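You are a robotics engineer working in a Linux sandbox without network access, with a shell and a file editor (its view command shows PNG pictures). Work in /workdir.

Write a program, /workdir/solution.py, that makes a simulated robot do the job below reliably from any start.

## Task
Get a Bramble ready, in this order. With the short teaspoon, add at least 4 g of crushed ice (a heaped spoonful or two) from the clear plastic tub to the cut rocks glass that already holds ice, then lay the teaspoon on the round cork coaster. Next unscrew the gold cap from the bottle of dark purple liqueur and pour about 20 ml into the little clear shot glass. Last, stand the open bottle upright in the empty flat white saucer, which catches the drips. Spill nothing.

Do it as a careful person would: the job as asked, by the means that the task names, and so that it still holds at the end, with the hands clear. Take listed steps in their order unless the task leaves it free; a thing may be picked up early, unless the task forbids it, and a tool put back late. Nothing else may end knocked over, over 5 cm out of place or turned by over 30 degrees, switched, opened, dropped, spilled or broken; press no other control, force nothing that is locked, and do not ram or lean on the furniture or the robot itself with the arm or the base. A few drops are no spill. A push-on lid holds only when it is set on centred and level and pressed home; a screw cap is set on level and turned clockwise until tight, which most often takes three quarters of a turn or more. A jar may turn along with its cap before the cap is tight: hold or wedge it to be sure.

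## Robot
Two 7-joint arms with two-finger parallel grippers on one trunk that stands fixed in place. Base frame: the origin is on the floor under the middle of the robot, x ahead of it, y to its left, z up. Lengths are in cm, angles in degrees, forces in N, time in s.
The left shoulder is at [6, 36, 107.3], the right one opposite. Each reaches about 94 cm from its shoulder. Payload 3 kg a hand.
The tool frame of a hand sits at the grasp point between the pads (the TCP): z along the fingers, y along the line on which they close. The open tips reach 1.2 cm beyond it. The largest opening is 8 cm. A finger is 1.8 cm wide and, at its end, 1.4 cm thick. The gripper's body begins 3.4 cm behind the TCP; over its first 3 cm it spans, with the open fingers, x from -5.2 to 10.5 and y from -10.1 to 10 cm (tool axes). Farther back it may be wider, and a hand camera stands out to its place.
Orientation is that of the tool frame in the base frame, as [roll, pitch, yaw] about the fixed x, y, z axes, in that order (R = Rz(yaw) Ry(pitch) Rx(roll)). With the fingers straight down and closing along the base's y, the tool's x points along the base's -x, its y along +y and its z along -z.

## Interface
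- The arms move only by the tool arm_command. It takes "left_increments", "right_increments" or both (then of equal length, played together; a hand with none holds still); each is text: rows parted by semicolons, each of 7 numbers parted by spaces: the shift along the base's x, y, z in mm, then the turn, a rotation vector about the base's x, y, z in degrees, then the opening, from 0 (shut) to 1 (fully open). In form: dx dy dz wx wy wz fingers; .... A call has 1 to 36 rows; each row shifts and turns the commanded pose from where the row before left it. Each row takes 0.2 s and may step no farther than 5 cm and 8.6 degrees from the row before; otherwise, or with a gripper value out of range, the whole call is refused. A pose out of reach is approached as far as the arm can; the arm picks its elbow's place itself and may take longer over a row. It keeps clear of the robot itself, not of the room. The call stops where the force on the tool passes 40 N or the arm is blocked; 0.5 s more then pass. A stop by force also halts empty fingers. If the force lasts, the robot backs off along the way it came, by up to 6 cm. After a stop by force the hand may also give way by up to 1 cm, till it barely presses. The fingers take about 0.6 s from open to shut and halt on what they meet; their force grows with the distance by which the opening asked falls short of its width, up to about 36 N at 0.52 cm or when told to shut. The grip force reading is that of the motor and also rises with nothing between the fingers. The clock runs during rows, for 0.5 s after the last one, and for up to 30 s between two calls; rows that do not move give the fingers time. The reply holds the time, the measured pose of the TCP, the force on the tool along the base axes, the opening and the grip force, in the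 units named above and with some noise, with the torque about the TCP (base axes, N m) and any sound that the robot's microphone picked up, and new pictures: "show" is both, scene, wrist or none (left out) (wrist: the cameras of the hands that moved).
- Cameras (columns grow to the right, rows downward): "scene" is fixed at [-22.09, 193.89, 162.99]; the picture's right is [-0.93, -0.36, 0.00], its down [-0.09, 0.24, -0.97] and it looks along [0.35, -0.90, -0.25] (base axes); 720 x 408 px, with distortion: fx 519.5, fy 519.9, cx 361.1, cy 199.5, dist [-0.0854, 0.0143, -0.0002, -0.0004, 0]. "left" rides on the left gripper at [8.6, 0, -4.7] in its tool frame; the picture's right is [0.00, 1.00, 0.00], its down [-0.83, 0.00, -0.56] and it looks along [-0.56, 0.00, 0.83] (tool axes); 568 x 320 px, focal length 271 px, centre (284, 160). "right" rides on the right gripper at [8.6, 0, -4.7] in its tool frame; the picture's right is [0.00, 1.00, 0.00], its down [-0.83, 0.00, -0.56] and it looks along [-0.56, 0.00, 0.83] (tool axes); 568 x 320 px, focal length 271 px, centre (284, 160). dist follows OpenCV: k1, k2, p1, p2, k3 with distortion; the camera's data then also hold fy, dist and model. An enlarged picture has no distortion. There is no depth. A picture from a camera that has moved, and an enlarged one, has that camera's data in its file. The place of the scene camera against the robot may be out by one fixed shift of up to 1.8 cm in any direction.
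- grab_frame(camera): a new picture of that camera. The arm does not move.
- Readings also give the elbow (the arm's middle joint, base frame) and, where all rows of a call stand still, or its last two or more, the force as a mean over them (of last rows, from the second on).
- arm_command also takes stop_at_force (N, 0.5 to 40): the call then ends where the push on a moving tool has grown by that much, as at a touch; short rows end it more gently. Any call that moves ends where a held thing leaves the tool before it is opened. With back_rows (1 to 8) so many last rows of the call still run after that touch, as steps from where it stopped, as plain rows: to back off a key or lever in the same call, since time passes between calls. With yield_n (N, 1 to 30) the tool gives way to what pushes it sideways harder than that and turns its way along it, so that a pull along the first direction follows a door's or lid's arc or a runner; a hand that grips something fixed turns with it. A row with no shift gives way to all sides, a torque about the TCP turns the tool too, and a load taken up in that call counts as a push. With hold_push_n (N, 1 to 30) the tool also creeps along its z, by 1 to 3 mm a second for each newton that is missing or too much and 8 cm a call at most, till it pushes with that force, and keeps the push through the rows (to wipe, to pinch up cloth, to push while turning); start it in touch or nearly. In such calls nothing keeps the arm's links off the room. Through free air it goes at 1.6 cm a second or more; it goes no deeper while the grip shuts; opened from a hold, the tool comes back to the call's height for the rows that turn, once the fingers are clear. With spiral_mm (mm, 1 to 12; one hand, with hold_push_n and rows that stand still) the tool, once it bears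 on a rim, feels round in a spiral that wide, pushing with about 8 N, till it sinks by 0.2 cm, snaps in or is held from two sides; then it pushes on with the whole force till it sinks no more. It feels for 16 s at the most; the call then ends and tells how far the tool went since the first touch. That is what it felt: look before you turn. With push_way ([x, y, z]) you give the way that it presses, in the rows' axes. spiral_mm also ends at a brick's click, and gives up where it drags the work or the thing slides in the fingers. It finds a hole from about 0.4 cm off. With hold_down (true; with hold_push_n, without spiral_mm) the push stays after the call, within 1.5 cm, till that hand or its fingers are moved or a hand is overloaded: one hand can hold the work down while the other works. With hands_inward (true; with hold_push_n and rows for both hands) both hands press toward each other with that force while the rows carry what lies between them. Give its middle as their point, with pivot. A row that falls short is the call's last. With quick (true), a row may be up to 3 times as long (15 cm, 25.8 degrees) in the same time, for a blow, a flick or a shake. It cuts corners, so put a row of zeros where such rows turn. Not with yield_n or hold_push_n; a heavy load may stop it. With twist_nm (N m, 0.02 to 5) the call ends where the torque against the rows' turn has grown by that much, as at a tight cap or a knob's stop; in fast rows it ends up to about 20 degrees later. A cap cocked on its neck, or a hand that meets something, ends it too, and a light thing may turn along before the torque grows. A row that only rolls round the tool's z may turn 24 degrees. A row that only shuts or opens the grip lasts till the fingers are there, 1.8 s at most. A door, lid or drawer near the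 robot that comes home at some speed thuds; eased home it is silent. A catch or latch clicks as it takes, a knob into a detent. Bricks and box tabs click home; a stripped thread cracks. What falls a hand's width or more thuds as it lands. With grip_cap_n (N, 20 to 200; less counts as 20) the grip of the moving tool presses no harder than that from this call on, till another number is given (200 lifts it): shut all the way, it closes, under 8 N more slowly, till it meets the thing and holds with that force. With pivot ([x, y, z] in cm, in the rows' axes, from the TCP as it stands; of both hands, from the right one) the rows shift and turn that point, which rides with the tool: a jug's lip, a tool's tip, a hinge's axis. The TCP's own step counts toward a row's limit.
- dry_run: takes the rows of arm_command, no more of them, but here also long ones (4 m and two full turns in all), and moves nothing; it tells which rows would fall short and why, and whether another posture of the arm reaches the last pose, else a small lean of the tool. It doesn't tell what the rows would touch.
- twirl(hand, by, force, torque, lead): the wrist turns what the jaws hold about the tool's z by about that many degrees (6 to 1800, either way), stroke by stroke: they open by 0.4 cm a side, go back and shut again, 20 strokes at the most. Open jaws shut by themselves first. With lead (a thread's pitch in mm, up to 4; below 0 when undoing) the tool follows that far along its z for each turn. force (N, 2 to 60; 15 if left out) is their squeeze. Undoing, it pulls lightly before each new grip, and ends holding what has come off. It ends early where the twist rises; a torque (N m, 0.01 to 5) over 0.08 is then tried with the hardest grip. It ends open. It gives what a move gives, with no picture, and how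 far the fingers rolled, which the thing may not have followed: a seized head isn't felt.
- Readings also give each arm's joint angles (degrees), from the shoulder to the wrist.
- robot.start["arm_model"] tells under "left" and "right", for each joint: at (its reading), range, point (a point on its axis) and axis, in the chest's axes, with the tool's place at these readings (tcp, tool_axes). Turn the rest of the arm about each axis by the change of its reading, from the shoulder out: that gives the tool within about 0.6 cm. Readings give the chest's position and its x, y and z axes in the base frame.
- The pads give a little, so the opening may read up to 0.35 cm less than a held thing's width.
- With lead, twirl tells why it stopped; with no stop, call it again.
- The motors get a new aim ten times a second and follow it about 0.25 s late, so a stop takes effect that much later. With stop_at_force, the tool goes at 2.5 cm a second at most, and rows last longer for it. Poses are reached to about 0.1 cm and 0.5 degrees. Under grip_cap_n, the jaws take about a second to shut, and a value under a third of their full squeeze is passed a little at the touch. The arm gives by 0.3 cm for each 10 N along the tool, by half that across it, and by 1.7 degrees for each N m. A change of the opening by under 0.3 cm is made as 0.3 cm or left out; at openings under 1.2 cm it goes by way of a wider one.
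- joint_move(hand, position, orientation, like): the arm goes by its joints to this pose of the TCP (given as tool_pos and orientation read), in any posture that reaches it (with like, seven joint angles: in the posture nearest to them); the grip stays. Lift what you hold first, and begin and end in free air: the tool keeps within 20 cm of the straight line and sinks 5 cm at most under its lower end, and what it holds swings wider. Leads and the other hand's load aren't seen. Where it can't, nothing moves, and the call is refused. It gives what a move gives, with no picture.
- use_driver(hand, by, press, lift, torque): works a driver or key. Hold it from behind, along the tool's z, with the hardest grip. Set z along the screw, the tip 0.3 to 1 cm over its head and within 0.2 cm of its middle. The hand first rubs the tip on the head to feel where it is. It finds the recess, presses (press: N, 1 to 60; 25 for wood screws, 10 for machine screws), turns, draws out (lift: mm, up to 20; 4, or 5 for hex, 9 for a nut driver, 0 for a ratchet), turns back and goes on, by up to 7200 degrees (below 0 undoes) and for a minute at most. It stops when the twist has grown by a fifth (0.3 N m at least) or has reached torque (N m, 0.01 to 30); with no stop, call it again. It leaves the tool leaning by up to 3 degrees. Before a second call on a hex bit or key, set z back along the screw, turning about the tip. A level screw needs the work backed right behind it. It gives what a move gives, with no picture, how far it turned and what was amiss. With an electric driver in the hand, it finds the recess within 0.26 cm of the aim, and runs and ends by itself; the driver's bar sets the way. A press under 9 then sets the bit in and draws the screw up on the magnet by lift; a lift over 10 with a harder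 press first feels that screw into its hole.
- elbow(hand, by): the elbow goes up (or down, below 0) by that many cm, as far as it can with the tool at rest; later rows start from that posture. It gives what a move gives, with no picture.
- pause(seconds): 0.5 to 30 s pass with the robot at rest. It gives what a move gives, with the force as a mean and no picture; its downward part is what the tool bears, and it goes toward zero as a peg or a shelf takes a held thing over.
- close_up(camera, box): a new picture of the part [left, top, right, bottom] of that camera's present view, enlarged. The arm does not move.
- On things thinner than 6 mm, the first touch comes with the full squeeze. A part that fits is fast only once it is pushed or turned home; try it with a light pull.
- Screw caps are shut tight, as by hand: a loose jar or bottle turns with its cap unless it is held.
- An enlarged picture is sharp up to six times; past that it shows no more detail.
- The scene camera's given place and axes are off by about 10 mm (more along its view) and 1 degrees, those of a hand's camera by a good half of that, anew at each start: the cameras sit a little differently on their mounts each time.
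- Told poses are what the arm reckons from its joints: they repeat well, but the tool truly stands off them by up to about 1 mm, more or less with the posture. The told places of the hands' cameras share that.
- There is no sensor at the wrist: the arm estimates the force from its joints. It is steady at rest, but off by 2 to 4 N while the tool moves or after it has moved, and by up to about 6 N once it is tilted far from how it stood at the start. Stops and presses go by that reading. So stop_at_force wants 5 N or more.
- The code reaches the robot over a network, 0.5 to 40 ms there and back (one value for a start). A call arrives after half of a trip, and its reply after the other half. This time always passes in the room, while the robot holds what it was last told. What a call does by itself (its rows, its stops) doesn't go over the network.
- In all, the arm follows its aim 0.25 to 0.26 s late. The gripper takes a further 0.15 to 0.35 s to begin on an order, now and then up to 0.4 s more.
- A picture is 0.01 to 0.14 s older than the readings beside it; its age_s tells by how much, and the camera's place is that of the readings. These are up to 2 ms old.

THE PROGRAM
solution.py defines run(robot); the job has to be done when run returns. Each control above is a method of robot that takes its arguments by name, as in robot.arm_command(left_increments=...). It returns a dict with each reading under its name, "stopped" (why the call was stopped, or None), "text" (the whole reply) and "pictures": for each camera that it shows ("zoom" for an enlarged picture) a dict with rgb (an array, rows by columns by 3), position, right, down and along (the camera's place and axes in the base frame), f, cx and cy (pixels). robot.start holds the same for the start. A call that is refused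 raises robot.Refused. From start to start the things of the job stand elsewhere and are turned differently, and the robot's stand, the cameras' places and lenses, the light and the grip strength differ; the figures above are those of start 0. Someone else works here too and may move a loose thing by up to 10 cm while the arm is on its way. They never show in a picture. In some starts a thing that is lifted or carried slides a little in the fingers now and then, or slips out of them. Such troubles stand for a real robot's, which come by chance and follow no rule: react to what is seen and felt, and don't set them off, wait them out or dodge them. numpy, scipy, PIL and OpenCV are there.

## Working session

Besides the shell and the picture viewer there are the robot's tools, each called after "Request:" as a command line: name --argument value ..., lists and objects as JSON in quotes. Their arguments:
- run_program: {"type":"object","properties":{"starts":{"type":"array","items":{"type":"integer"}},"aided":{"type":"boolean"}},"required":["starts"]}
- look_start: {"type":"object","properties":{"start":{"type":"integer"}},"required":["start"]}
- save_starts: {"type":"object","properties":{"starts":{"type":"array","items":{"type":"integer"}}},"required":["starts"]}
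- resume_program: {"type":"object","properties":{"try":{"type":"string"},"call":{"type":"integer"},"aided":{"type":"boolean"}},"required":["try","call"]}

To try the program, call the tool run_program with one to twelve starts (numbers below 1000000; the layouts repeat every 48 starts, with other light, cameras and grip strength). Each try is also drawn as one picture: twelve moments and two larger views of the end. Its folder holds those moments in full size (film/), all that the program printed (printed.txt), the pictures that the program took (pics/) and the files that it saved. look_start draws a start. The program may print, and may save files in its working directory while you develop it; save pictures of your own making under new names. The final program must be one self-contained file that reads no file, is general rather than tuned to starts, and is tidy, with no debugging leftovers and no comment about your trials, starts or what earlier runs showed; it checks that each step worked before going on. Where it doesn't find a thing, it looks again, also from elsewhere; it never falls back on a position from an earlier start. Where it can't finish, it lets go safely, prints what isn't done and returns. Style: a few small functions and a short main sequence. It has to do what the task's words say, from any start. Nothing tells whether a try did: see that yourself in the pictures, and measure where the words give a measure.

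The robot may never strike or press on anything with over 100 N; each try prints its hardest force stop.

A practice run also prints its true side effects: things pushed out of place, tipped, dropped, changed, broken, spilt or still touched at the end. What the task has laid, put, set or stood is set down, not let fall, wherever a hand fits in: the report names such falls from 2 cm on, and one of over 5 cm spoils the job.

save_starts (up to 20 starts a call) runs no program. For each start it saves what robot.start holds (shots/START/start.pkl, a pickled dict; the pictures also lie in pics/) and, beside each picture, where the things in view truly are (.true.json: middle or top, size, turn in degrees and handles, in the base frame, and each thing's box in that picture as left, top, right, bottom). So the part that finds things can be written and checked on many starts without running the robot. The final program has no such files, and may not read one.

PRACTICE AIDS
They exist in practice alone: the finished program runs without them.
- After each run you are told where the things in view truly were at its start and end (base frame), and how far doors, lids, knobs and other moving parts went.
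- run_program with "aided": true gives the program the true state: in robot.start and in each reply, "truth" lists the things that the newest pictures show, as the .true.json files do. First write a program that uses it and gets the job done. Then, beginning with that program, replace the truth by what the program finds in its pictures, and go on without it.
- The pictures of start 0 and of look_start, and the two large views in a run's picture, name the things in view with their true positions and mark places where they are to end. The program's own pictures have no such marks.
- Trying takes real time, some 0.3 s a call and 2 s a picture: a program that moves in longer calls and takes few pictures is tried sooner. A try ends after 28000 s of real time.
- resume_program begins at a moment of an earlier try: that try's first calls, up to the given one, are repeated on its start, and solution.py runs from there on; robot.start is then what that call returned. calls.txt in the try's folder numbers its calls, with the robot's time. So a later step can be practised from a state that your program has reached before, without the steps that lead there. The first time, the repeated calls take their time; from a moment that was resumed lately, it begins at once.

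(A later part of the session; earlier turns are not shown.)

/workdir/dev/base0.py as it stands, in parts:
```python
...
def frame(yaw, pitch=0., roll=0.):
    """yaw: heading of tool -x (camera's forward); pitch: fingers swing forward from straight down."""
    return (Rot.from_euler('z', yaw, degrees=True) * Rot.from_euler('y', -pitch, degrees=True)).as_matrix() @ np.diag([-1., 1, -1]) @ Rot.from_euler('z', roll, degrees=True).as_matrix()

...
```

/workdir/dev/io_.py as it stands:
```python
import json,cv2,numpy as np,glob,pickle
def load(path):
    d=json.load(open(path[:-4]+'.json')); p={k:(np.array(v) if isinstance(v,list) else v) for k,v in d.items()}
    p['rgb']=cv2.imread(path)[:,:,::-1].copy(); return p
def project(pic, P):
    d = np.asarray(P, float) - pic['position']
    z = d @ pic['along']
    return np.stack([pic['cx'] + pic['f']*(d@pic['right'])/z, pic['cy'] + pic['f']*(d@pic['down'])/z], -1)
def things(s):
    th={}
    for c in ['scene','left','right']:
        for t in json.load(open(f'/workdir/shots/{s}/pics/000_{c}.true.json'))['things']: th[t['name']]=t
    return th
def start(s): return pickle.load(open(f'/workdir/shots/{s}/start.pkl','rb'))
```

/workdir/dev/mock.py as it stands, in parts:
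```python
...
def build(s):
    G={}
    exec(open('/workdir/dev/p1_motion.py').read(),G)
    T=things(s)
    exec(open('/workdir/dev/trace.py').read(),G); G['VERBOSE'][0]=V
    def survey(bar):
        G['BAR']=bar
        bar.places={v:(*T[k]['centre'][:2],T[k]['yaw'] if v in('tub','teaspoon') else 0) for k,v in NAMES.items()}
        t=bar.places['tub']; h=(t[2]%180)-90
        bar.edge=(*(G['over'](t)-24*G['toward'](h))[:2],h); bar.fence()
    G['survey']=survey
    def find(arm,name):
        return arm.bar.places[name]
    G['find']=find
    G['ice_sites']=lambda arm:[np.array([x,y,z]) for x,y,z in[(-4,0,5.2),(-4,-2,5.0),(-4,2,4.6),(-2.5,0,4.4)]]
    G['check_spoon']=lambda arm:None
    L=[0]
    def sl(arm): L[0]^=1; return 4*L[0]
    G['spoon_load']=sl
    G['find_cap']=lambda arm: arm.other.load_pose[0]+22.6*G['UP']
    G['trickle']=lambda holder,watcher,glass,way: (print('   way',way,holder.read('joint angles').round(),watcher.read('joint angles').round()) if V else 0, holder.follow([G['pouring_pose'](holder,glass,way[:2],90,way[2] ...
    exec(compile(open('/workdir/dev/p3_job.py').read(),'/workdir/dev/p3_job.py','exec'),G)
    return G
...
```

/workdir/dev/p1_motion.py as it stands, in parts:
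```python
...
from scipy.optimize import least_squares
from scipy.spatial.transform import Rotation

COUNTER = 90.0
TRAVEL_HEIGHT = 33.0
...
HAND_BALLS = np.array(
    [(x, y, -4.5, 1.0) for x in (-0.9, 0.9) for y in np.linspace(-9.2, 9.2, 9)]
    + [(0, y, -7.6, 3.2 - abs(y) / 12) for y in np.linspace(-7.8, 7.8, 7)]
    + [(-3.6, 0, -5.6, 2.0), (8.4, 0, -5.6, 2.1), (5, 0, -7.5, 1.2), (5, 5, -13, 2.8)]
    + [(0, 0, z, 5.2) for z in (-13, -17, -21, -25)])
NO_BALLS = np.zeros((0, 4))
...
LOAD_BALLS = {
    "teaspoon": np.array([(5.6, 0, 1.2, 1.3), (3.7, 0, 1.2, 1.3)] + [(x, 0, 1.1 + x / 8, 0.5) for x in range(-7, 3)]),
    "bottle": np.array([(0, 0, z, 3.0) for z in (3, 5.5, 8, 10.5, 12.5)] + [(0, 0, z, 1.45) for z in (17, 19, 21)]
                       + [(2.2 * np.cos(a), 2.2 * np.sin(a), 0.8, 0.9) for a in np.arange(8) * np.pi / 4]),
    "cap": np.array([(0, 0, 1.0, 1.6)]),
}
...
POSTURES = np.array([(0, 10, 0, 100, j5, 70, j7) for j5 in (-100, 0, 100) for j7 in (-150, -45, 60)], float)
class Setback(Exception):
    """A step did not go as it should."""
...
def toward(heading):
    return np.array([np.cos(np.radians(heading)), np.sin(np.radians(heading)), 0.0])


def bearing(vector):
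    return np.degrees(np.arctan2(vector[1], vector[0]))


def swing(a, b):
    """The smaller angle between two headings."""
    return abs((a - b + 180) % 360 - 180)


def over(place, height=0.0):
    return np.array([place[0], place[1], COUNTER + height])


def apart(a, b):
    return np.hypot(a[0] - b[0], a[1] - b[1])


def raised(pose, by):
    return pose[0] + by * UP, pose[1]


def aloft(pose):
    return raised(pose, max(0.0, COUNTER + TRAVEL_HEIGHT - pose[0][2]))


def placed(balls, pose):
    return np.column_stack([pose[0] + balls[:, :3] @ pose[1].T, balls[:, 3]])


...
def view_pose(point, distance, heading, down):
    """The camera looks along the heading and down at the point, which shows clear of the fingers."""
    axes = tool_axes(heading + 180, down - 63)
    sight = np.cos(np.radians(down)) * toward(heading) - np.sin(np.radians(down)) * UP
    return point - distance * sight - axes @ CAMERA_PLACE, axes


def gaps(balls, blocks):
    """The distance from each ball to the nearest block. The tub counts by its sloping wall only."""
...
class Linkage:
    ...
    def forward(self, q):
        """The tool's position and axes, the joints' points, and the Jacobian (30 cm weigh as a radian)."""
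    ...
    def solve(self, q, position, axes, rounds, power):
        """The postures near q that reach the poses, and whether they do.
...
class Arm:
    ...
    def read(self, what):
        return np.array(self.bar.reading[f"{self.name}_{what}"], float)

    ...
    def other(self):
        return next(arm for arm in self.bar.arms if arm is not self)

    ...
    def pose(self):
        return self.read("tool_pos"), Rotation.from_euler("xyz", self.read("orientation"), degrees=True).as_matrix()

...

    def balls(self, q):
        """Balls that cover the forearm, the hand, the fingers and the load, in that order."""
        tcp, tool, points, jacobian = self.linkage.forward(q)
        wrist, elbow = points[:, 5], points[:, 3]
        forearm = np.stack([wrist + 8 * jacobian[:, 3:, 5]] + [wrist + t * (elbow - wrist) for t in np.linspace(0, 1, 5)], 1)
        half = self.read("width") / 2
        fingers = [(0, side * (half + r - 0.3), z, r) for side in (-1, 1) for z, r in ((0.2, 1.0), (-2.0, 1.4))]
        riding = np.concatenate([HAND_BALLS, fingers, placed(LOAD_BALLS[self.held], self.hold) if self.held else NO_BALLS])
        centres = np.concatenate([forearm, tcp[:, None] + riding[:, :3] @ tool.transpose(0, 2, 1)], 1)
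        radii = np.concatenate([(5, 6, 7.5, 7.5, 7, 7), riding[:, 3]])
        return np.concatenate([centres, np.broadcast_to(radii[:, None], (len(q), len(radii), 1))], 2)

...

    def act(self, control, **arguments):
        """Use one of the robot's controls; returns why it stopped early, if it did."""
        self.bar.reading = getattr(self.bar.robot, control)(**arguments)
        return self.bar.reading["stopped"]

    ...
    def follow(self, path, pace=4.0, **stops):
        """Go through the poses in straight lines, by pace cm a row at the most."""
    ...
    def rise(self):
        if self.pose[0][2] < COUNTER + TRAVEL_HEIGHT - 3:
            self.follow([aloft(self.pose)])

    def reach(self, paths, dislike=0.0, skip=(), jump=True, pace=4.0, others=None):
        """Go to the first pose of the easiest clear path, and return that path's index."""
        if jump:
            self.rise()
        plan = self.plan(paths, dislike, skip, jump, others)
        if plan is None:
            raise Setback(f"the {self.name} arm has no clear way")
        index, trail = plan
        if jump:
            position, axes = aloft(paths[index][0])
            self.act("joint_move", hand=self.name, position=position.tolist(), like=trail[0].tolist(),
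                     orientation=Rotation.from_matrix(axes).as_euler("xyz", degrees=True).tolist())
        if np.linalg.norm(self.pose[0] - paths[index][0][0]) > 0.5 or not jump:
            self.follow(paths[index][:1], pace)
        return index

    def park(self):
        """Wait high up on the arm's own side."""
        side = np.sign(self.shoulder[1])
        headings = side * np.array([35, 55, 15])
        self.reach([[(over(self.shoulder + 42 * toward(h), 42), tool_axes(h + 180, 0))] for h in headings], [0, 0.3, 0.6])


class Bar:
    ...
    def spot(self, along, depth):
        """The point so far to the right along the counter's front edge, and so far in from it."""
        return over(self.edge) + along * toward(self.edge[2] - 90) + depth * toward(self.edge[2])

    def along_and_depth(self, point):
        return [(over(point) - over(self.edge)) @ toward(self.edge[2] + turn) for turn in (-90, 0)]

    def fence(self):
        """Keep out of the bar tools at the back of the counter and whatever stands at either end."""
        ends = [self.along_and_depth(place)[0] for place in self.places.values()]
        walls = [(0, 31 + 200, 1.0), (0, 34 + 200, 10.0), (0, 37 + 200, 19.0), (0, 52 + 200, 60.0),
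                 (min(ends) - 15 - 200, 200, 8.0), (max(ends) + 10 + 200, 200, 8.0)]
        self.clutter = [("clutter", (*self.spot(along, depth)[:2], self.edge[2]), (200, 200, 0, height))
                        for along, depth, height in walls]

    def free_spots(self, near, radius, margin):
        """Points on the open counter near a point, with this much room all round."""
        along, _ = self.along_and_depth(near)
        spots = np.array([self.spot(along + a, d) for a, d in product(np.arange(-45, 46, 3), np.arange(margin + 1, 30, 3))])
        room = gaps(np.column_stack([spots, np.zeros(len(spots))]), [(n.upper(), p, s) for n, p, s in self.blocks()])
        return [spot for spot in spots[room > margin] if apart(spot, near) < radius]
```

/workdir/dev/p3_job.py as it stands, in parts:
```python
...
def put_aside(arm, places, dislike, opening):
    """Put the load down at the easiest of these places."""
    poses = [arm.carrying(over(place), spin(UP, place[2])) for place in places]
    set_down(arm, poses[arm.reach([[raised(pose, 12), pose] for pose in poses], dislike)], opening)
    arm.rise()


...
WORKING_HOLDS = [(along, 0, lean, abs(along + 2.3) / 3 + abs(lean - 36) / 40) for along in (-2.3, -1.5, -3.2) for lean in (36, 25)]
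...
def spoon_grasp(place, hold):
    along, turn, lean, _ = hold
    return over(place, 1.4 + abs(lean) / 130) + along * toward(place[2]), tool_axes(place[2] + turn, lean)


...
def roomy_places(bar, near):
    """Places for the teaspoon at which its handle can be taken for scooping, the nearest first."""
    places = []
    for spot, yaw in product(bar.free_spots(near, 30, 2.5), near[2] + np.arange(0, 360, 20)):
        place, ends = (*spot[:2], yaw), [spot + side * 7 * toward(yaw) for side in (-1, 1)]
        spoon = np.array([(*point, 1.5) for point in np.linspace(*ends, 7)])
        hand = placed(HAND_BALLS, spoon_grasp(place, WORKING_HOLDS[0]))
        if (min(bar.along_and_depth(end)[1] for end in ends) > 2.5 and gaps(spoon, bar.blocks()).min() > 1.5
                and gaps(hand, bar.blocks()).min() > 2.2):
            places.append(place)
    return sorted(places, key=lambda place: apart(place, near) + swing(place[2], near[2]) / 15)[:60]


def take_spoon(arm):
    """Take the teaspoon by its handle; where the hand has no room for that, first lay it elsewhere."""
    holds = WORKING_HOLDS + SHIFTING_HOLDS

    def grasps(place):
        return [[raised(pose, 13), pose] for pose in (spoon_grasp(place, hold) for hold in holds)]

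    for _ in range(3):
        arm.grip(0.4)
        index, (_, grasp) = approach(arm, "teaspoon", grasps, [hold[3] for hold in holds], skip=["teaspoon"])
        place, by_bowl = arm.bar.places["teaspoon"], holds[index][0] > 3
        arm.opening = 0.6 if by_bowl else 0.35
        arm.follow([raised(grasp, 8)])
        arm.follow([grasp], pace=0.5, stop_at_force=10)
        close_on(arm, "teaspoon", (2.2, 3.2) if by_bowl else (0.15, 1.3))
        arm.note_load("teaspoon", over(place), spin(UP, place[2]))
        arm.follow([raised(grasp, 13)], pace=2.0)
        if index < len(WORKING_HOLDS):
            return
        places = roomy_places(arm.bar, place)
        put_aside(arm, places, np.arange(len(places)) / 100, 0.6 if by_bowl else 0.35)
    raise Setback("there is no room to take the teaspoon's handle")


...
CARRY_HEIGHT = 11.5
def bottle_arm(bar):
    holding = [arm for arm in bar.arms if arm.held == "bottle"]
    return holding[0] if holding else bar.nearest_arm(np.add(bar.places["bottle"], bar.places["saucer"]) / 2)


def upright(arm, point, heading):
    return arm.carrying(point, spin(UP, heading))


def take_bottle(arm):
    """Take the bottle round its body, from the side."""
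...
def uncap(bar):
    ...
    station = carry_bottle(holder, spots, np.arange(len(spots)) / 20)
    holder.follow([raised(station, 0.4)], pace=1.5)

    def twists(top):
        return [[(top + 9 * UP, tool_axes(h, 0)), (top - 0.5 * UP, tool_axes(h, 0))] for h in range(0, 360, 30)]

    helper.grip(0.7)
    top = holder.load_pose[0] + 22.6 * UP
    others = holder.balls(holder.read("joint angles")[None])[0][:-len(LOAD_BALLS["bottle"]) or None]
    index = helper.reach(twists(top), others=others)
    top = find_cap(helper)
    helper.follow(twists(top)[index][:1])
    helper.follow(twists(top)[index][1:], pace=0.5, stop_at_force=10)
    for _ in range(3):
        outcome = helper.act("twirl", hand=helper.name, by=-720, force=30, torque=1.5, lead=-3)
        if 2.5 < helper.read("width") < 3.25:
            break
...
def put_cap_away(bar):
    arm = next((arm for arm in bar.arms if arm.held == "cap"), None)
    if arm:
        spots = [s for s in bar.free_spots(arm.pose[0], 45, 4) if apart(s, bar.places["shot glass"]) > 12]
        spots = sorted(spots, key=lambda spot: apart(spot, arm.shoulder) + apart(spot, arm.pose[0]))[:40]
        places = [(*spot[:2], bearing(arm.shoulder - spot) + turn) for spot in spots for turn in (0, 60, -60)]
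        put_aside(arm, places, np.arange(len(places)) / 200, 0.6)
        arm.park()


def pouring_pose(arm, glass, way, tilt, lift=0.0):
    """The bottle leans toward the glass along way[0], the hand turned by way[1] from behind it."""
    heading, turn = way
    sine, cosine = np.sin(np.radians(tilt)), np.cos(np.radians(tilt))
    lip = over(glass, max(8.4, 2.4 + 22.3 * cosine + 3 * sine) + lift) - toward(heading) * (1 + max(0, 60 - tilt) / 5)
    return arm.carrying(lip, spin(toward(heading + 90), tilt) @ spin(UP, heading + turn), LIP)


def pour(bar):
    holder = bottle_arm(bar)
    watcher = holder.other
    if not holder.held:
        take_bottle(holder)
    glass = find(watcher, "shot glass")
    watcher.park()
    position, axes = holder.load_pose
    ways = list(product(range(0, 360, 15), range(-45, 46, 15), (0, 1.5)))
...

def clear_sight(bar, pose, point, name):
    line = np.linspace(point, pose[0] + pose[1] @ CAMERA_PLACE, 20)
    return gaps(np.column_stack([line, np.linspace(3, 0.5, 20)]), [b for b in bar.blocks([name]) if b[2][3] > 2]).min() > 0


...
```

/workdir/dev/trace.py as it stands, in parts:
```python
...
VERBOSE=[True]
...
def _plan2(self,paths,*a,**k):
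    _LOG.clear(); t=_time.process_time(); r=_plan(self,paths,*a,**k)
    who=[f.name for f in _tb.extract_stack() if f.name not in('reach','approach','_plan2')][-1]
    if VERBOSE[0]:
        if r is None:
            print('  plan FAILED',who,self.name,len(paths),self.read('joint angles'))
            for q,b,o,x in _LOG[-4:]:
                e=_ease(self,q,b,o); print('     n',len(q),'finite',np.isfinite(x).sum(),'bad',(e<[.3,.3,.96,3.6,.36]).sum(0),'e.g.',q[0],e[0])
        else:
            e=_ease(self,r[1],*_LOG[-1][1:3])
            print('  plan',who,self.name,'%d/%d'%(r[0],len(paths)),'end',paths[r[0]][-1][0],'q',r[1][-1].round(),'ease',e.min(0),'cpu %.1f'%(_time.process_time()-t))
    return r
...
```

```bash
cd /workdir; cat > mockall.sh <<'E'
export OMP_NUM_THREADS=1 OPENBLAS_NUM_THREADS=1
python3 dev/mock.py $@ $(seq 0 15) > /tmp/ma.txt & python3 dev/mock.py $@ $(seq 16 31) > /tmp/mb.txt; wait; cat /tmp/ma.txt /tmp/mb.txt > /tmp/mall.txt; grep -E "^[0-9]+ (ok|FAIL)" /tmp/mall.txt
E
bash mockall.sh -v
```

```text
0 ok 200 cpu 5
1 FAIL Setback('the right arm has no clear way') ['stand_bottle:320', 'carry_bottle:223', 'reach:307']
2 FAIL Setback('the right arm has no clear way') ['stand_bottle:320', 'carry_bottle:223', 'reach:307']
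3 ok 225 cpu 8
4 FAIL Setback('the right arm has no clear way') ['stand_bottle:320', 'carry_bottle:223', 'reach:307']
5 FAIL Setback('the right arm has no clear way') ['stand_bottle:320', 'carry_bottle:223', 'reach:307']
6 ok 226 cpu 8
7 FAIL Setback('the left arm has no clear way') ['put_cap_away:266', 'put_aside:44', 'reach:307']
8 FAIL Setback('the right arm has no clear way') ['uncap:235', 'carry_bottle:223', 'reach:307']
9 FAIL Setback('the right arm has no clear way') ['stand_bottle:320', 'carry_bottle:223', 'reach:307']
10 ok 227 cpu 7
11 FAIL Setback('the right arm has no clear way') ['stand_bottle:320', 'carry_bottle:223', 'reach:307']
12 FAIL Setback('the left arm has no clear way') ['add_ice:153', 'scoop:122', 'approach:12', 'reach:307']
13 FAIL Setback('the right arm has no clear way') ['stand_bottle:320', 'carry_bottle:223', 'reach:307']
14 FAIL Setback('the right arm has no clear way') ['stand_bottle:320', 'carry_bottle:223', 'reach:307']
15 ok 202 cpu 5
16 ok 223 cpu 6
17 ok 223 cpu 7
18 FAIL Setback('the right arm has no clear way') ['stand_bottle:320', 'carry_bottle:223', 'reach:307']
19 ok 199 cpu 6
20 FAIL Setback('the right arm has no clear way') ['stand_bottle:320', 'carry_bottle:223', 'reach:307']
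21 FAIL Setback('the right arm has no clear way') ['stand_bottle:320', 'carry_bottle:223', 'reach:307']
22 FAIL Setback('the right arm has no clear way') ['stand_bottle:320', 'carry_bottle:223', 'reach:307']
23 FAIL Setback('the right arm has no clear way') ['stand_bottle:320', 'carry_bottle:223', 'reach:307']
24 FAIL Setback('the right arm has no clear way') ['stand_bottle:320', 'carry_bottle:223', 'reach:307']
25 ok 199 cpu 6
26 FAIL Setback('the right arm has no clear way') ['stand_bottle:320', 'carry_bottle:223', 'reach:307']
27 FAIL Setback('the right arm has no clear way') ['stand_bottle:320', 'carry_bottle:223', 'reach:307']
28 FAIL Setback('the right arm has no clear way') ['stand_bottle:320', 'carry_bottle:223', 'reach:307']
29 ok 201 cpu 6
30 FAIL Setback('the left arm has no clear way') ['pour:302', 'reach:307']
31 ok 197 cpu 5
```

```bash
cd /workdir; grep -B7 -E "^(1|2|7|8|11|12|30) FAIL" /tmp/mall.txt | cut -c1-190
```

```text
  plan park left 0/3 end [ 40.4  60.1 132. ] q [-24. -22.  -8. 104.  -3.  97.   3.] ease [33.1 42.7 55.6 69.7  4.4] cpu 0.0
== stand_bottle 202.79999999999998
  plan FAILED carry_bottle right 21 [  4.4  17.9  -8.4 111.3  76.9 103.3  48.3]
     n 11 finite 9 bad [2 0 0 0 0] e.g. [  0.3  -7.  -14.6 154.4 144.9  57.4  16.4] [ 1.8  6.6 59.9 19.1  4.4]
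     n 9 finite 9 bad [0 0 0 0 0] e.g. [  0.5  -5.4 -15.  154.5 145.3  59.1  15.7] [ 0.8  5.6 60.1 18.7  4.5]
     n 9 finite 2 bad [7 0 0 0 0] e.g. [  0.7  -3.6 -15.4 154.6 145.7  60.8  15. ] [-0.2  4.6 60.2 18.3  4.6]
     n 2 finite 0 bad [2 0 0 0 0] e.g. [  0.8  -1.8 -15.7 154.6 146.   62.6  14.4] [-1.2  3.6 60.4 18.   4.6]
1 FAIL Setback('the right arm has no clear way') ['stand_bottle:320', 'carry_bottle:223', 'reach:307']
--
  plan park left 0/3 end [ 40.4  60.1 132. ] q [-24. -22.  -8. 104.  -3.  97.   3.] ease [34.5 42.7 54.1 69.8  4.4] cpu 0.0
== stand_bottle 178.8
  plan FAILED carry_bottle right 21 [  1.4  47.1   0.8  66.5  80.5 100.   65.2]
     n 8 finite 8 bad [0 0 0 0 0] e.g. [  4.9   7.6   3.8 128.6 149.7  45.9  20. ] [ 4.4 10.6 57.8 14.3  4.1]
     n 8 finite 6 bad [0 0 0 2 0] e.g. [  6.6   4.5   3.6 132.1 164.   42.8   4.6] [ 5.1 10.5 57.2  0.   3.9]
     n 6 finite 6 bad [0 0 0 0 0] e.g. [  0.   10.5   1.2 130.  126.4  59.1  30.7] [ 1.2  8.3 59.5 37.6  4.8]
     n 6 finite 0 bad [6 0 0 0 0] e.g. [ -0.5  13.3   1.4 129.9 127.4  60.8  28.2] [-1.1  5.9 60.  36.6  4.9]
2 FAIL Setback('the right arm has no clear way') ['stand_bottle:320', 'carry_bottle:223', 'reach:307']
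--
  plan uncap left 5/12 end [ 60.    7.1 112.5] q [25. 10.  3. 98. -1. 72. -2.] ease [13.4 26.   4.3 75.7  3.3] cpu 0.1
== put_cap_away 143.50000000000003
  plan FAILED put_aside left 120 [25.5 10.3  3.  81.8 -0.5 87.8 -1.5]
     n 249 finite 154 bad [ 0  0 95  0  0] e.g. [ 15.2  -0.3   0.3 129.3   0.   51.   60. ] [ 7.7 14.  -0.8 44.7  4.9]
     n 154 finite 104 bad [ 0  0 50  0  0] e.g. [ 16.    5.7  -4.5 126.5   0.6  47.8  -0.4] [ 3.5 11.  -1.  47.5  4.8]
     n 104 finite 16 bad [88  0  0  0  0] e.g. [  6.   16.9 -13.4 116.3   5.3  47.3  -3.6] [-0.5  8.  12.9 57.7  4.5]
     n 16 finite 0 bad [16  0  0  0  0] e.g. [  6.2  16.4 -16.6 122.7   6.9  41.8  55.2] [-0.4  5.  12.  51.3  4.5]
7 FAIL Setback('the left arm has no clear way') ['put_cap_away:266', 'put_aside:44', 'reach:307']
--
  plan park left 0/3 end [ 40.4  60.1 132. ] q [-24. -22.  -8. 104.  -3.  97.   3.] ease [64.3 42.7 56.8 69.7  4.4] cpu 0.0
  plan take_bottle right 10/48 end [ 25.1 -52.6  98.3] q [-37.   7. -34. 145.  37. 112.  13.] ease [ 3.2  3.1 62.3 29.1  4.4] cpu 0.3
  plan FAILED carry_bottle right 252 [-37.2   7.4 -34.4 144.9  36.8 112.2  13.4]
     n 96 finite 96 bad [0 0 0 0 0] e.g. [-10.7 -25.5   2.7 166.8 118.4  65.5  34. ] [ 4.7 10.6 55.9  7.2  4.1]
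     n 96 finite 77 bad [19  0  0  0  0] e.g. [-10.3 -20.9   1.5 166.9 119.4  67.6  29.5] [ 2.6  8.3 56.5  7.1  4.1]
     n 77 finite 15 bad [62  0  0  0  0] e.g. [-10.  -15.9   0.5 166.6 120.2  70.   25.2] [ 0.9  5.9 57.3  7.4  4.1]
     n 15 finite 0 bad [15  0  0  0  0] e.g. [ -9.9 -10.7  -0.3 166.1 120.8  72.4  21. ] [-1.   3.6 58.1  7.9  4.1]
8 FAIL Setback('the right arm has no clear way') ['uncap:235', 'carry_bottle:223', 'reach:307']
--
  plan park left 0/3 end [ 40.4  60.1 132. ] q [-24. -22.  -8. 104.  -3.  97.   3.] ease [33.3 42.7 58.2 69.7  4.4] cpu 0.0
== stand_bottle 183.0
  plan FAILED carry_bottle right 21 [-10.   41.3   5.5  75.2  65.4 118.1  57.3]
     n 8 finite 8 bad [0 0 0 0 0] e.g. [-11.1  -0.9   2.1 140.9 131.1  56.6  29. ] [ 3.9 10.6 59.6 32.9  4.6]
     n 8 finite 8 bad [0 0 0 0 0] e.g. [-11.3   2.1   1.9 141.1 132.2  58.8  26.3] [ 1.6  8.3 60.2 31.8  4.7]
     n 8 finite 1 bad [7 0 0 0 0] e.g. [-11.7   5.3   1.9 141.1 133.1  61.1  23.8] [-0.7  5.9 60.9 30.9  4.8]
     n 1 finite 0 bad [1 0 0 0 0] e.g. [-11.8   8.6   1.6 140.9 133.9  63.3  21.3] [-2.8  3.6 61.7 30.1  5. ]
11 FAIL Setback('the right arm has no clear way') ['stand_bottle:320', 'carry_bottle:223', 'reach:307']
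--
  plan scoop left 4/24 end [ 72.8  28.  103.5] q [ 19.  22.  -5.  98. -39.  62. -77.] ease [ 1.  11.  55.8 67.5  2.9] cpu 0.2
  plan tip_into_glass left 24/49 end [ 73.2  11.7 109.6] q [  -5.   37.   22.   69.   29.   83. -103.] ease [ 0.9 13.9 44.4 61.2  2.7] cpu 0.1
  plan FAILED scoop left 24 [ 36.9  51.9  -4.2  21.  -34.6 111.7 -89. ]
     n 77 finite 55 bad [ 0  0  0  0 22] e.g. [ 16.2  48.5   0.8  25.7 -14.  110.5 -24.4] [13.9 25.1 59.  19.7  0.1]
     n 77 finite 51 bad [ 0  0  0  0 26] e.g. [ 23.1  49.6  -0.9  24.2 -20.8 110.9 -45.9] [15.5 24.5 55.9 18.2  0.2]
     n 77 finite 1 bad [ 0  0  0  0 76] e.g. [ 30.   50.7  -2.5  22.6 -27.7 111.3 -67.4] [17.1 23.9 48.8 16.6  0.3]
     n 1 finite 0 bad [0 0 0 1 0] e.g. [-14.3  65.1   8.5   6.   21.  121.8  89.2] [ 6.7 16.2 75.9  0.   1.4]
12 FAIL Setback('the left arm has no clear way') ['add_ice:153', 'scoop:122', 'approach:12', 'reach:307']
--
  plan park left 0/3 end [ 40.4  60.1 132. ] q [-24. -22.  -8. 104.  -3.  97.   3.] ease [33.3 42.7 40.1 69.7  4.4] cpu 0.0
  plan pour right 328/336 end [47.5 -1.7 99.7] q [  32.    6.    6.  121.    8.   58. -132.] ease [ 0.8  5.5 32.  35.7  3.9] cpu 0.5
  plan FAILED pour left 71 [-24.1 -21.7  -8.1 104.3  -3.   97.3   2.9]
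     n 49 finite 49 bad [0 0 0 0 0] e.g. [-37.2 -32.1  15.4  94.5   2.7  95.9  20.2] [47.8 41.3 38.1 66.9  3.9]
     n 49 finite 49 bad [0 0 0 0 0] e.g. [-30.7 -26.9   3.6  99.4  -0.2  96.6  11.6] [41.  42.2 40.6 72.1  4.2]
     n 16 finite 6 bad [ 0  0 10  0  0] e.g. [ 54.4  25.2   3.5  69.6 -38.5  94.  102.9] [24.  27.  -0.  16.1  2.8]
     n 6 finite 0 bad [0 0 6 0 0] e.g. [ 52.3  22.7  -0.2  75.  -27.7  86.6  99.9] [20.8 26.2  0.8 19.1  3. ]
30 FAIL Setback('the left arm has no clear way') ['pour:302', 'reach:307']
```

```bash
cd /workdir; python3 - <<'E'
s=open('/workdir/dev/p1_motion.py').read()
# geometry
s=s.replace('''def aloft(pose):
    return raised(pose, max(0.0, COUNTER + TRAVEL_HEIGHT - pose[0][2]))


def placed(balls, pose):
    return np.column_stack([pose[0] + balls[:, :3] @ pose[1].T, balls[:, 3]])
''','''def placed(balls, position, axes):
    """Balls given in a frame's own axes, for one or many poses of that frame."""
    centres = position[..., None, :] + balls[:, :3] @ np.swapaxes(axes, -1, -2)
    return np.concatenate([centres, np.broadcast_to(balls[:, 3:], (*centres.shape[:-1], 1))], -1)
''')
a=s.index("    def balls(self, q):"); b=s.index("    def act(self, control")
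s=s[:a]+'''    def aloft(self, pose):
        """A pose at travelling height over this one, drawn in if it is far from the shoulder."""
        position, axes = pose
        wrist = position - 20 * axes[:, 2]
        inward = max(0.0, apart(wrist, self.shoulder) - 64) * toward(bearing(self.shoulder - wrist))
        return over(position + inward, max(TRAVEL_HEIGHT, position[2] - COUNTER)), axes

    def riding(self):
        """Balls in the tool frame that cover the hand, the fingers and the load, in that order."""
        half = self.read("width") / 2
        fingers = [(0, side * (half + r - 0.3), z, r) for side in (-1, 1) for z, r in ((0.2, 1.0), (-2.0, 1.4))]
        return np.concatenate([HAND_BALLS, fingers, placed(LOAD_BALLS[self.held], *self.hold) if self.held else NO_BALLS])

    def balls(self, q=None):
        """Balls that cover the forearm and all that rides on it, in these postures or the present one."""
        tcp, tool, points, jacobian = self.linkage.forward(self.read("joint angles")[None] if q is None else q)
        wrist, elbow = points[:, 5], points[:, 3]
        centres = np.stack([wrist + 8 * jacobian[:, 3:, 5]] + [wrist + t * (elbow - wrist) for t in np.linspace(0, 1, 5)], 1)
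        forearm = np.dstack([centres, np.broadcast_to((5, 6, 7.5, 7.5, 7, 7), centres.shape[:2])])
        return np.concatenate([forearm, placed(self.riding(), tcp, tool)], 1)

    def strain(self, q, blocks, others):
        """How near postures come to a collision, a joint's limit or a singularity; inf if too near."""
        balls = self.balls(q)
        body = balls[:, :6 + len(HAND_BALLS)]
        room = np.minimum(gaps(balls, blocks).min(1), (body[..., 2] - body[..., 3]).min(1) - COUNTER)
        elbowroom = (cdist(balls[..., :3].reshape(-1, 3), others[:, :3]) - others[:, 3]).min(1).reshape(len(q), -1)
        play = np.minimum(q - self.linkage.low, self.linkage.high - q).min(1)
        jacobian = self.linkage.forward(q)[3]
        agility = np.sqrt(np.abs(np.linalg.eigvalsh(jacobian @ jacobian.transpose(0, 2, 1))[:, 0]))
        ease = np.stack([room / 2.5, (elbowroom - balls[..., 3]).min(1) / 8, play / 30, agility / 0.3])
        return np.where(ease.min(0) > 0.12, (np.maximum(1 - ease, 0) ** 2).sum(0), np.inf)

    def rehearse(self, positions, axes, cost, jump, blocks, others):
        """Follow paths in thought: the cheapest one's index and its postures, or None if all fail."""
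        here = self.read("joint angles")
        seeds = np.vstack([here, POSTURES]) if jump else here[None]
        index, q = np.repeat(np.arange(len(cost)), len(seeds)), np.tile(seeds, (len(cost), 1))
        cost = cost[index]
        if jump:
            q, reached = self.linkage.solve(q, positions[index, 0], axes[index, 0], 22, power=3)
            cost = cost + np.where(reached, np.abs(q - here).sum(1) / 1500 + (q[:, 2] / 120) ** 2, np.inf)
            for share in np.linspace(1, 0.125, 8):
                cost = cost + (0.5 if share == 1 else 0.05) * self.strain(here + share * (q - here), blocks, others)
        trail = q[:, None]
        for k in range(1, positions.shape[1]):
            shift = positions[:, k] - positions[:, k - 1]
            twist = Rotation.from_matrix(axes[:, k] @ axes[:, k - 1].transpose(0, 2, 1)).as_rotvec()
            steps = int(max(np.linalg.norm(shift, axis=1).max() / 4, np.linalg.norm(twist, axis=1).max() / 0.3)) + 1
            for share in np.arange(1, steps + 1) / steps:
                clear = np.isfinite(cost)
                index, q, cost, trail = index[clear], q[clear], cost[clear], trail[clear]
                if not len(q):
                    return None
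                turned = Rotation.from_rotvec(share * twist[index]).as_matrix() @ axes[index, k - 1]
                q, reached = self.linkage.solve(q, positions[index, k - 1] + share * shift[index], turned, 5, power=7)
                cost = cost + np.where(reached, self.strain(q, blocks, others), np.inf) * 2 / steps / positions.shape[1]
            trail = np.concatenate([trail, q[:, None]], 1)
        best = np.argmin(cost)
        return (index[best], trail[best]) if np.isfinite(cost[best]) else None

    def plan(self, paths, dislike=0.0, skip=(), jump=True, others=None):
        """Choose an easy, clear path of little dislike: its index and the postures along it, or None.

        With jump the arm goes by its joints to a pose above the path, else in a straight line.
        """
        if not paths:
            return None
        blocks, others = self.bar.blocks(skip), self.other.balls()[0] if others is None else others
        paths = [[self.aloft(path[0]) if jump else self.pose] + path for path in paths]
        positions, axes = (np.array([[pose[part] for pose in path] for path in paths]) for part in (0, 1))
        room = gaps(placed(self.riding(), positions[:, 1:], axes[:, 1:]), blocks).min((1, 2))
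        dislike = np.where(room > 0.3, dislike + np.maximum(0, 1 - room / 2.5) ** 2, np.inf)
        order, batch = np.argsort(dislike)[:np.isfinite(dislike).sum()], 50 if jump else 400
        for first in range(0, len(order), batch):
            some = order[first:first + batch]
            found = self.rehearse(positions[some], axes[some], dislike[some], jump, blocks, others)
            if found:
                return some[found[0]], found[1]
        return None

'''+s[b:]
s=s.replace('''        if self.pose[0][2] < COUNTER + TRAVEL_HEIGHT - 3:
            self.follow([aloft(self.pose)])
''','''        if self.pose[0][2] < COUNTER + TRAVEL_HEIGHT - 3:
            paths = [[raised(self.pose, lift), self.aloft(self.pose)] for lift in (1, 6, 12)]
            plan = self.plan(paths, jump=False)
            self.follow(paths[plan[0] if plan else -1])
''').replace("position, axes = aloft(paths","position, axes = self.aloft(paths")
s=s.replace("from scipy.spatial.transform","from scipy.spatial.distance import cdist\nfrom scipy.spatial.transform")
s=s.replace('''    def fence(self):
        """Keep out of the bar tools at the back of the counter and whatever stands at either end."""
        ends = [self.along_and_depth(place)[0] for place in self.places.values()]
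        walls = [(0, 31 + 200, 1.0), (0, 34 + 200, 10.0), (0, 37 + 200, 19.0), (0, 52 + 200, 60.0),
                 (min(ends) - 15 - 200, 200, 8.0), (max(ends) + 10 + 200, 200, 8.0)]
''','''    def fence(self, left, right):
        """Keep out of the bar tools at the back of the counter and whatever stands beyond these ends."""
        walls = [(0, 31 + 200, 1.0), (0, 34 + 200, 10.0), (0, 37 + 200, 19.0), (0, 52 + 200, 60.0),
                 (left - 200, 200, 7.0), (right + 200, 200, 7.0), (right + 200, 22 + 200, 16.0)]
''')
s=s.replace('''        along, _ = self.along_and_depth(near)
        spots = np.array([self.spot(along + a, d) for a, d in product(np.arange(-45, 46, 3), np.arange(margin + 1, 30, 3))])
''','''        along, _ = self.along_and_depth(near)
        spots = np.array([self.spot(along + a, d) for a, d in product(np.arange(-radius, radius, 3), np.arange(margin + 1, 30, 3))])
''').replace("return [spot for spot in spots[room > margin] if apart(spot, near) < radius]","return list(spots[room > margin])")
open('/workdir/dev/p1_motion.py','w').write(s)

s=open('/workdir/dev/p3_job.py').read()
s=s.replace("hand = placed(HAND_BALLS, spoon_grasp(place, WORKING_HOLDS[0]))","hand = placed(HAND_BALLS, *spoon_grasp(place, WORKING_HOLDS[0]))")
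s=s.replace('''    return sorted(places, key=lambda place: apart(place, near) + swing(place[2], near[2]) / 15)[:60]''','''    return places''')
s=s.replace('''put_aside(arm, places, np.arange(len(places)) / 100, 0.6 if by_bowl else 0.35)''','''put_aside(arm, places, [apart(p, place) / 30 + swing(p[2], place[2]) / 400 for p in places], 0.6 if by_bowl else 0.35)''')
s=s.replace('''    others = holder.balls(holder.read("joint angles")[None])[0][:-len(LOAD_BALLS["bottle"]) or None]''','''    others = holder.balls()[0, :-len(LOAD_BALLS["bottle"])]''')
s=s.replace('''        spots = sorted(spots, key=lambda spot: apart(spot, arm.shoulder) + apart(spot, arm.pose[0]))[:40]
''','').replace('''put_aside(arm, places, np.arange(len(places)) / 200, 0.6)''','''put_aside(arm, places, [(apart(place, arm.shoulder) + apart(place, arm.pose[0])) / 40 for place in places], 0.6)''')
a=s.index("def pour(bar):"); b=s.index("def clear_sight")
s=s[:a]+'''def plan_pour(holder, glass):
    """A way to pour for which the other hand's camera can see the glass: the way, its path and that view."""
    watcher, centre = holder.other, over(glass, 3.5)
    position, axes = holder.load_pose
    ways = list(product(range(0, 360, 15), range(-45, 46, 15), (0, 1.5)))
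    paths = [[upright(holder, over(position, CARRY_HEIGHT), bearing(axes[:, 0]))]
             + [pouring_pose(holder, glass, way, tilt, lift) for tilt, lift in ((0, 9), (30, 5), (60, 1), (75, 0), (95, 0))]
             for way in ways]
    across = bearing(watcher.shoulder - holder.shoulder)
    dislike = np.array([abs(turn) / 100 + lift / 4 + swing(heading, across) / 250 for heading, turn, lift in ways])
    views = [view for view in product((22, 30, 42), range(0, 360, 15), (15, 25, 35))
             if clear_sight(holder.bar, view_pose(centre, *view), centre, "shot glass")]
    while plan := holder.plan(paths, dislike, jump=False):
        heading = ways[plan[0]][0]
        awkward = [abs(swing(way, heading) - 100) / 100 + distance / 60 + down / 60 + (np.inf if swing(way, heading) < 50 else 0)
                   for distance, way, down in views]
        look = watcher.plan([[view_pose(centre, *view)] for view in views], awkward, others=holder.balls(plan[1][-3:]).reshape(-1, 4))
        if look:
            return ways[plan[0]], paths[plan[0]], view_pose(centre, *views[look[0]])
        dislike[[way[0] == heading for way in ways]] = np.inf
    raise Setback("there is no room to pour")


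def pour(bar):
    holder = bottle_arm(bar)
    watcher = holder.other
    if not holder.held:
        take_bottle(holder)
    glass = find(watcher, "shot glass")
    watcher.park()
    way, path, view = plan_pour(holder, glass)
    holder.follow(path[:4] + [pouring_pose(holder, glass, way, 70)], pace=2.0)
    watcher.reach([[view]])
    trickle(holder, watcher, glass, way)
    holder.follow([pouring_pose(holder, glass, way, 70)], pace=2.0)
    watcher.park()
    holder.follow(path[3:0:-1], pace=2.0)


'''+s[b:]
s=s.replace('''    """The bottle leans toward the glass along way[0], the hand turned by way[1] from behind it."""
    heading, turn = way
''','''    """The tool's pose for a way to pour: the neck's heading, the hand's turn from it, and spare height."""
    heading, turn, spare = way
''').replace("3 * sine) + lift)","3 * sine) + spare + lift)")
open('/workdir/dev/p3_job.py','w').write(s)
s=open('/workdir/dev/mock.py').read()
s=s.replace("bar.fence()","bar.fence(-40,82 if s!=21 else 78)").replace("way[:2],90,way[2])","way,90)")
open('/workdir/dev/mock.py','w').write(s)
s=open('/workdir/dev/trace.py').read()
s=s.replace("    if VERBOSE[0]:","    if VERBOSE[0] and (who!='rise' or r is None):")
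open('/workdir/dev/trace.py','w').write(s)
E
bash mockall.sh -v
```

```text
0 ok 200 cpu 4
1 ok 224 cpu 7
2 ok 198 cpu 5
3 ok 224 cpu 6
4 ok 228 cpu 6
5 ok 198 cpu 5
6 ok 226 cpu 6
7 ok 203 cpu 4
8 FAIL Setback('the right arm has no clear way') ['uncap:235', 'carry_bottle:223', 'reach:324']
9 FAIL Setback('the right arm has no clear way') ['stand_bottle:326', 'carry_bottle:223', 'reach:324']
10 ok 228 cpu 7
11 ok 204 cpu 4
12 ok 229 cpu 6
13 ok 197 cpu 5
14 ok 197 cpu 4
15 ok 201 cpu 4
16 ok 223 cpu 6
17 ok 221 cpu 6
18 ok 199 cpu 5
19 ok 199 cpu 5
20 ok 199 cpu 5
21 ok 200 cpu 4
22 FAIL Setback('the right arm has no clear way') ['stand_bottle:326', 'carry_bottle:223', 'reach:324']
23 ok 198 cpu 4
24 FAIL Setback('the right arm has no clear way') ['stand_bottle:326', 'carry_bottle:223', 'reach:324']
25 ok 198 cpu 4
26 ok 222 cpu 6
27 ok 199 cpu 4
28 FAIL Setback('the left arm has no clear way') ['add_ice:155', 'tip_into_glass:137', 'approach:12', 'reach:324']
29 ok 201 cpu 5
30 ok 200 cpu 4
31 ok 196 cpu 5
```

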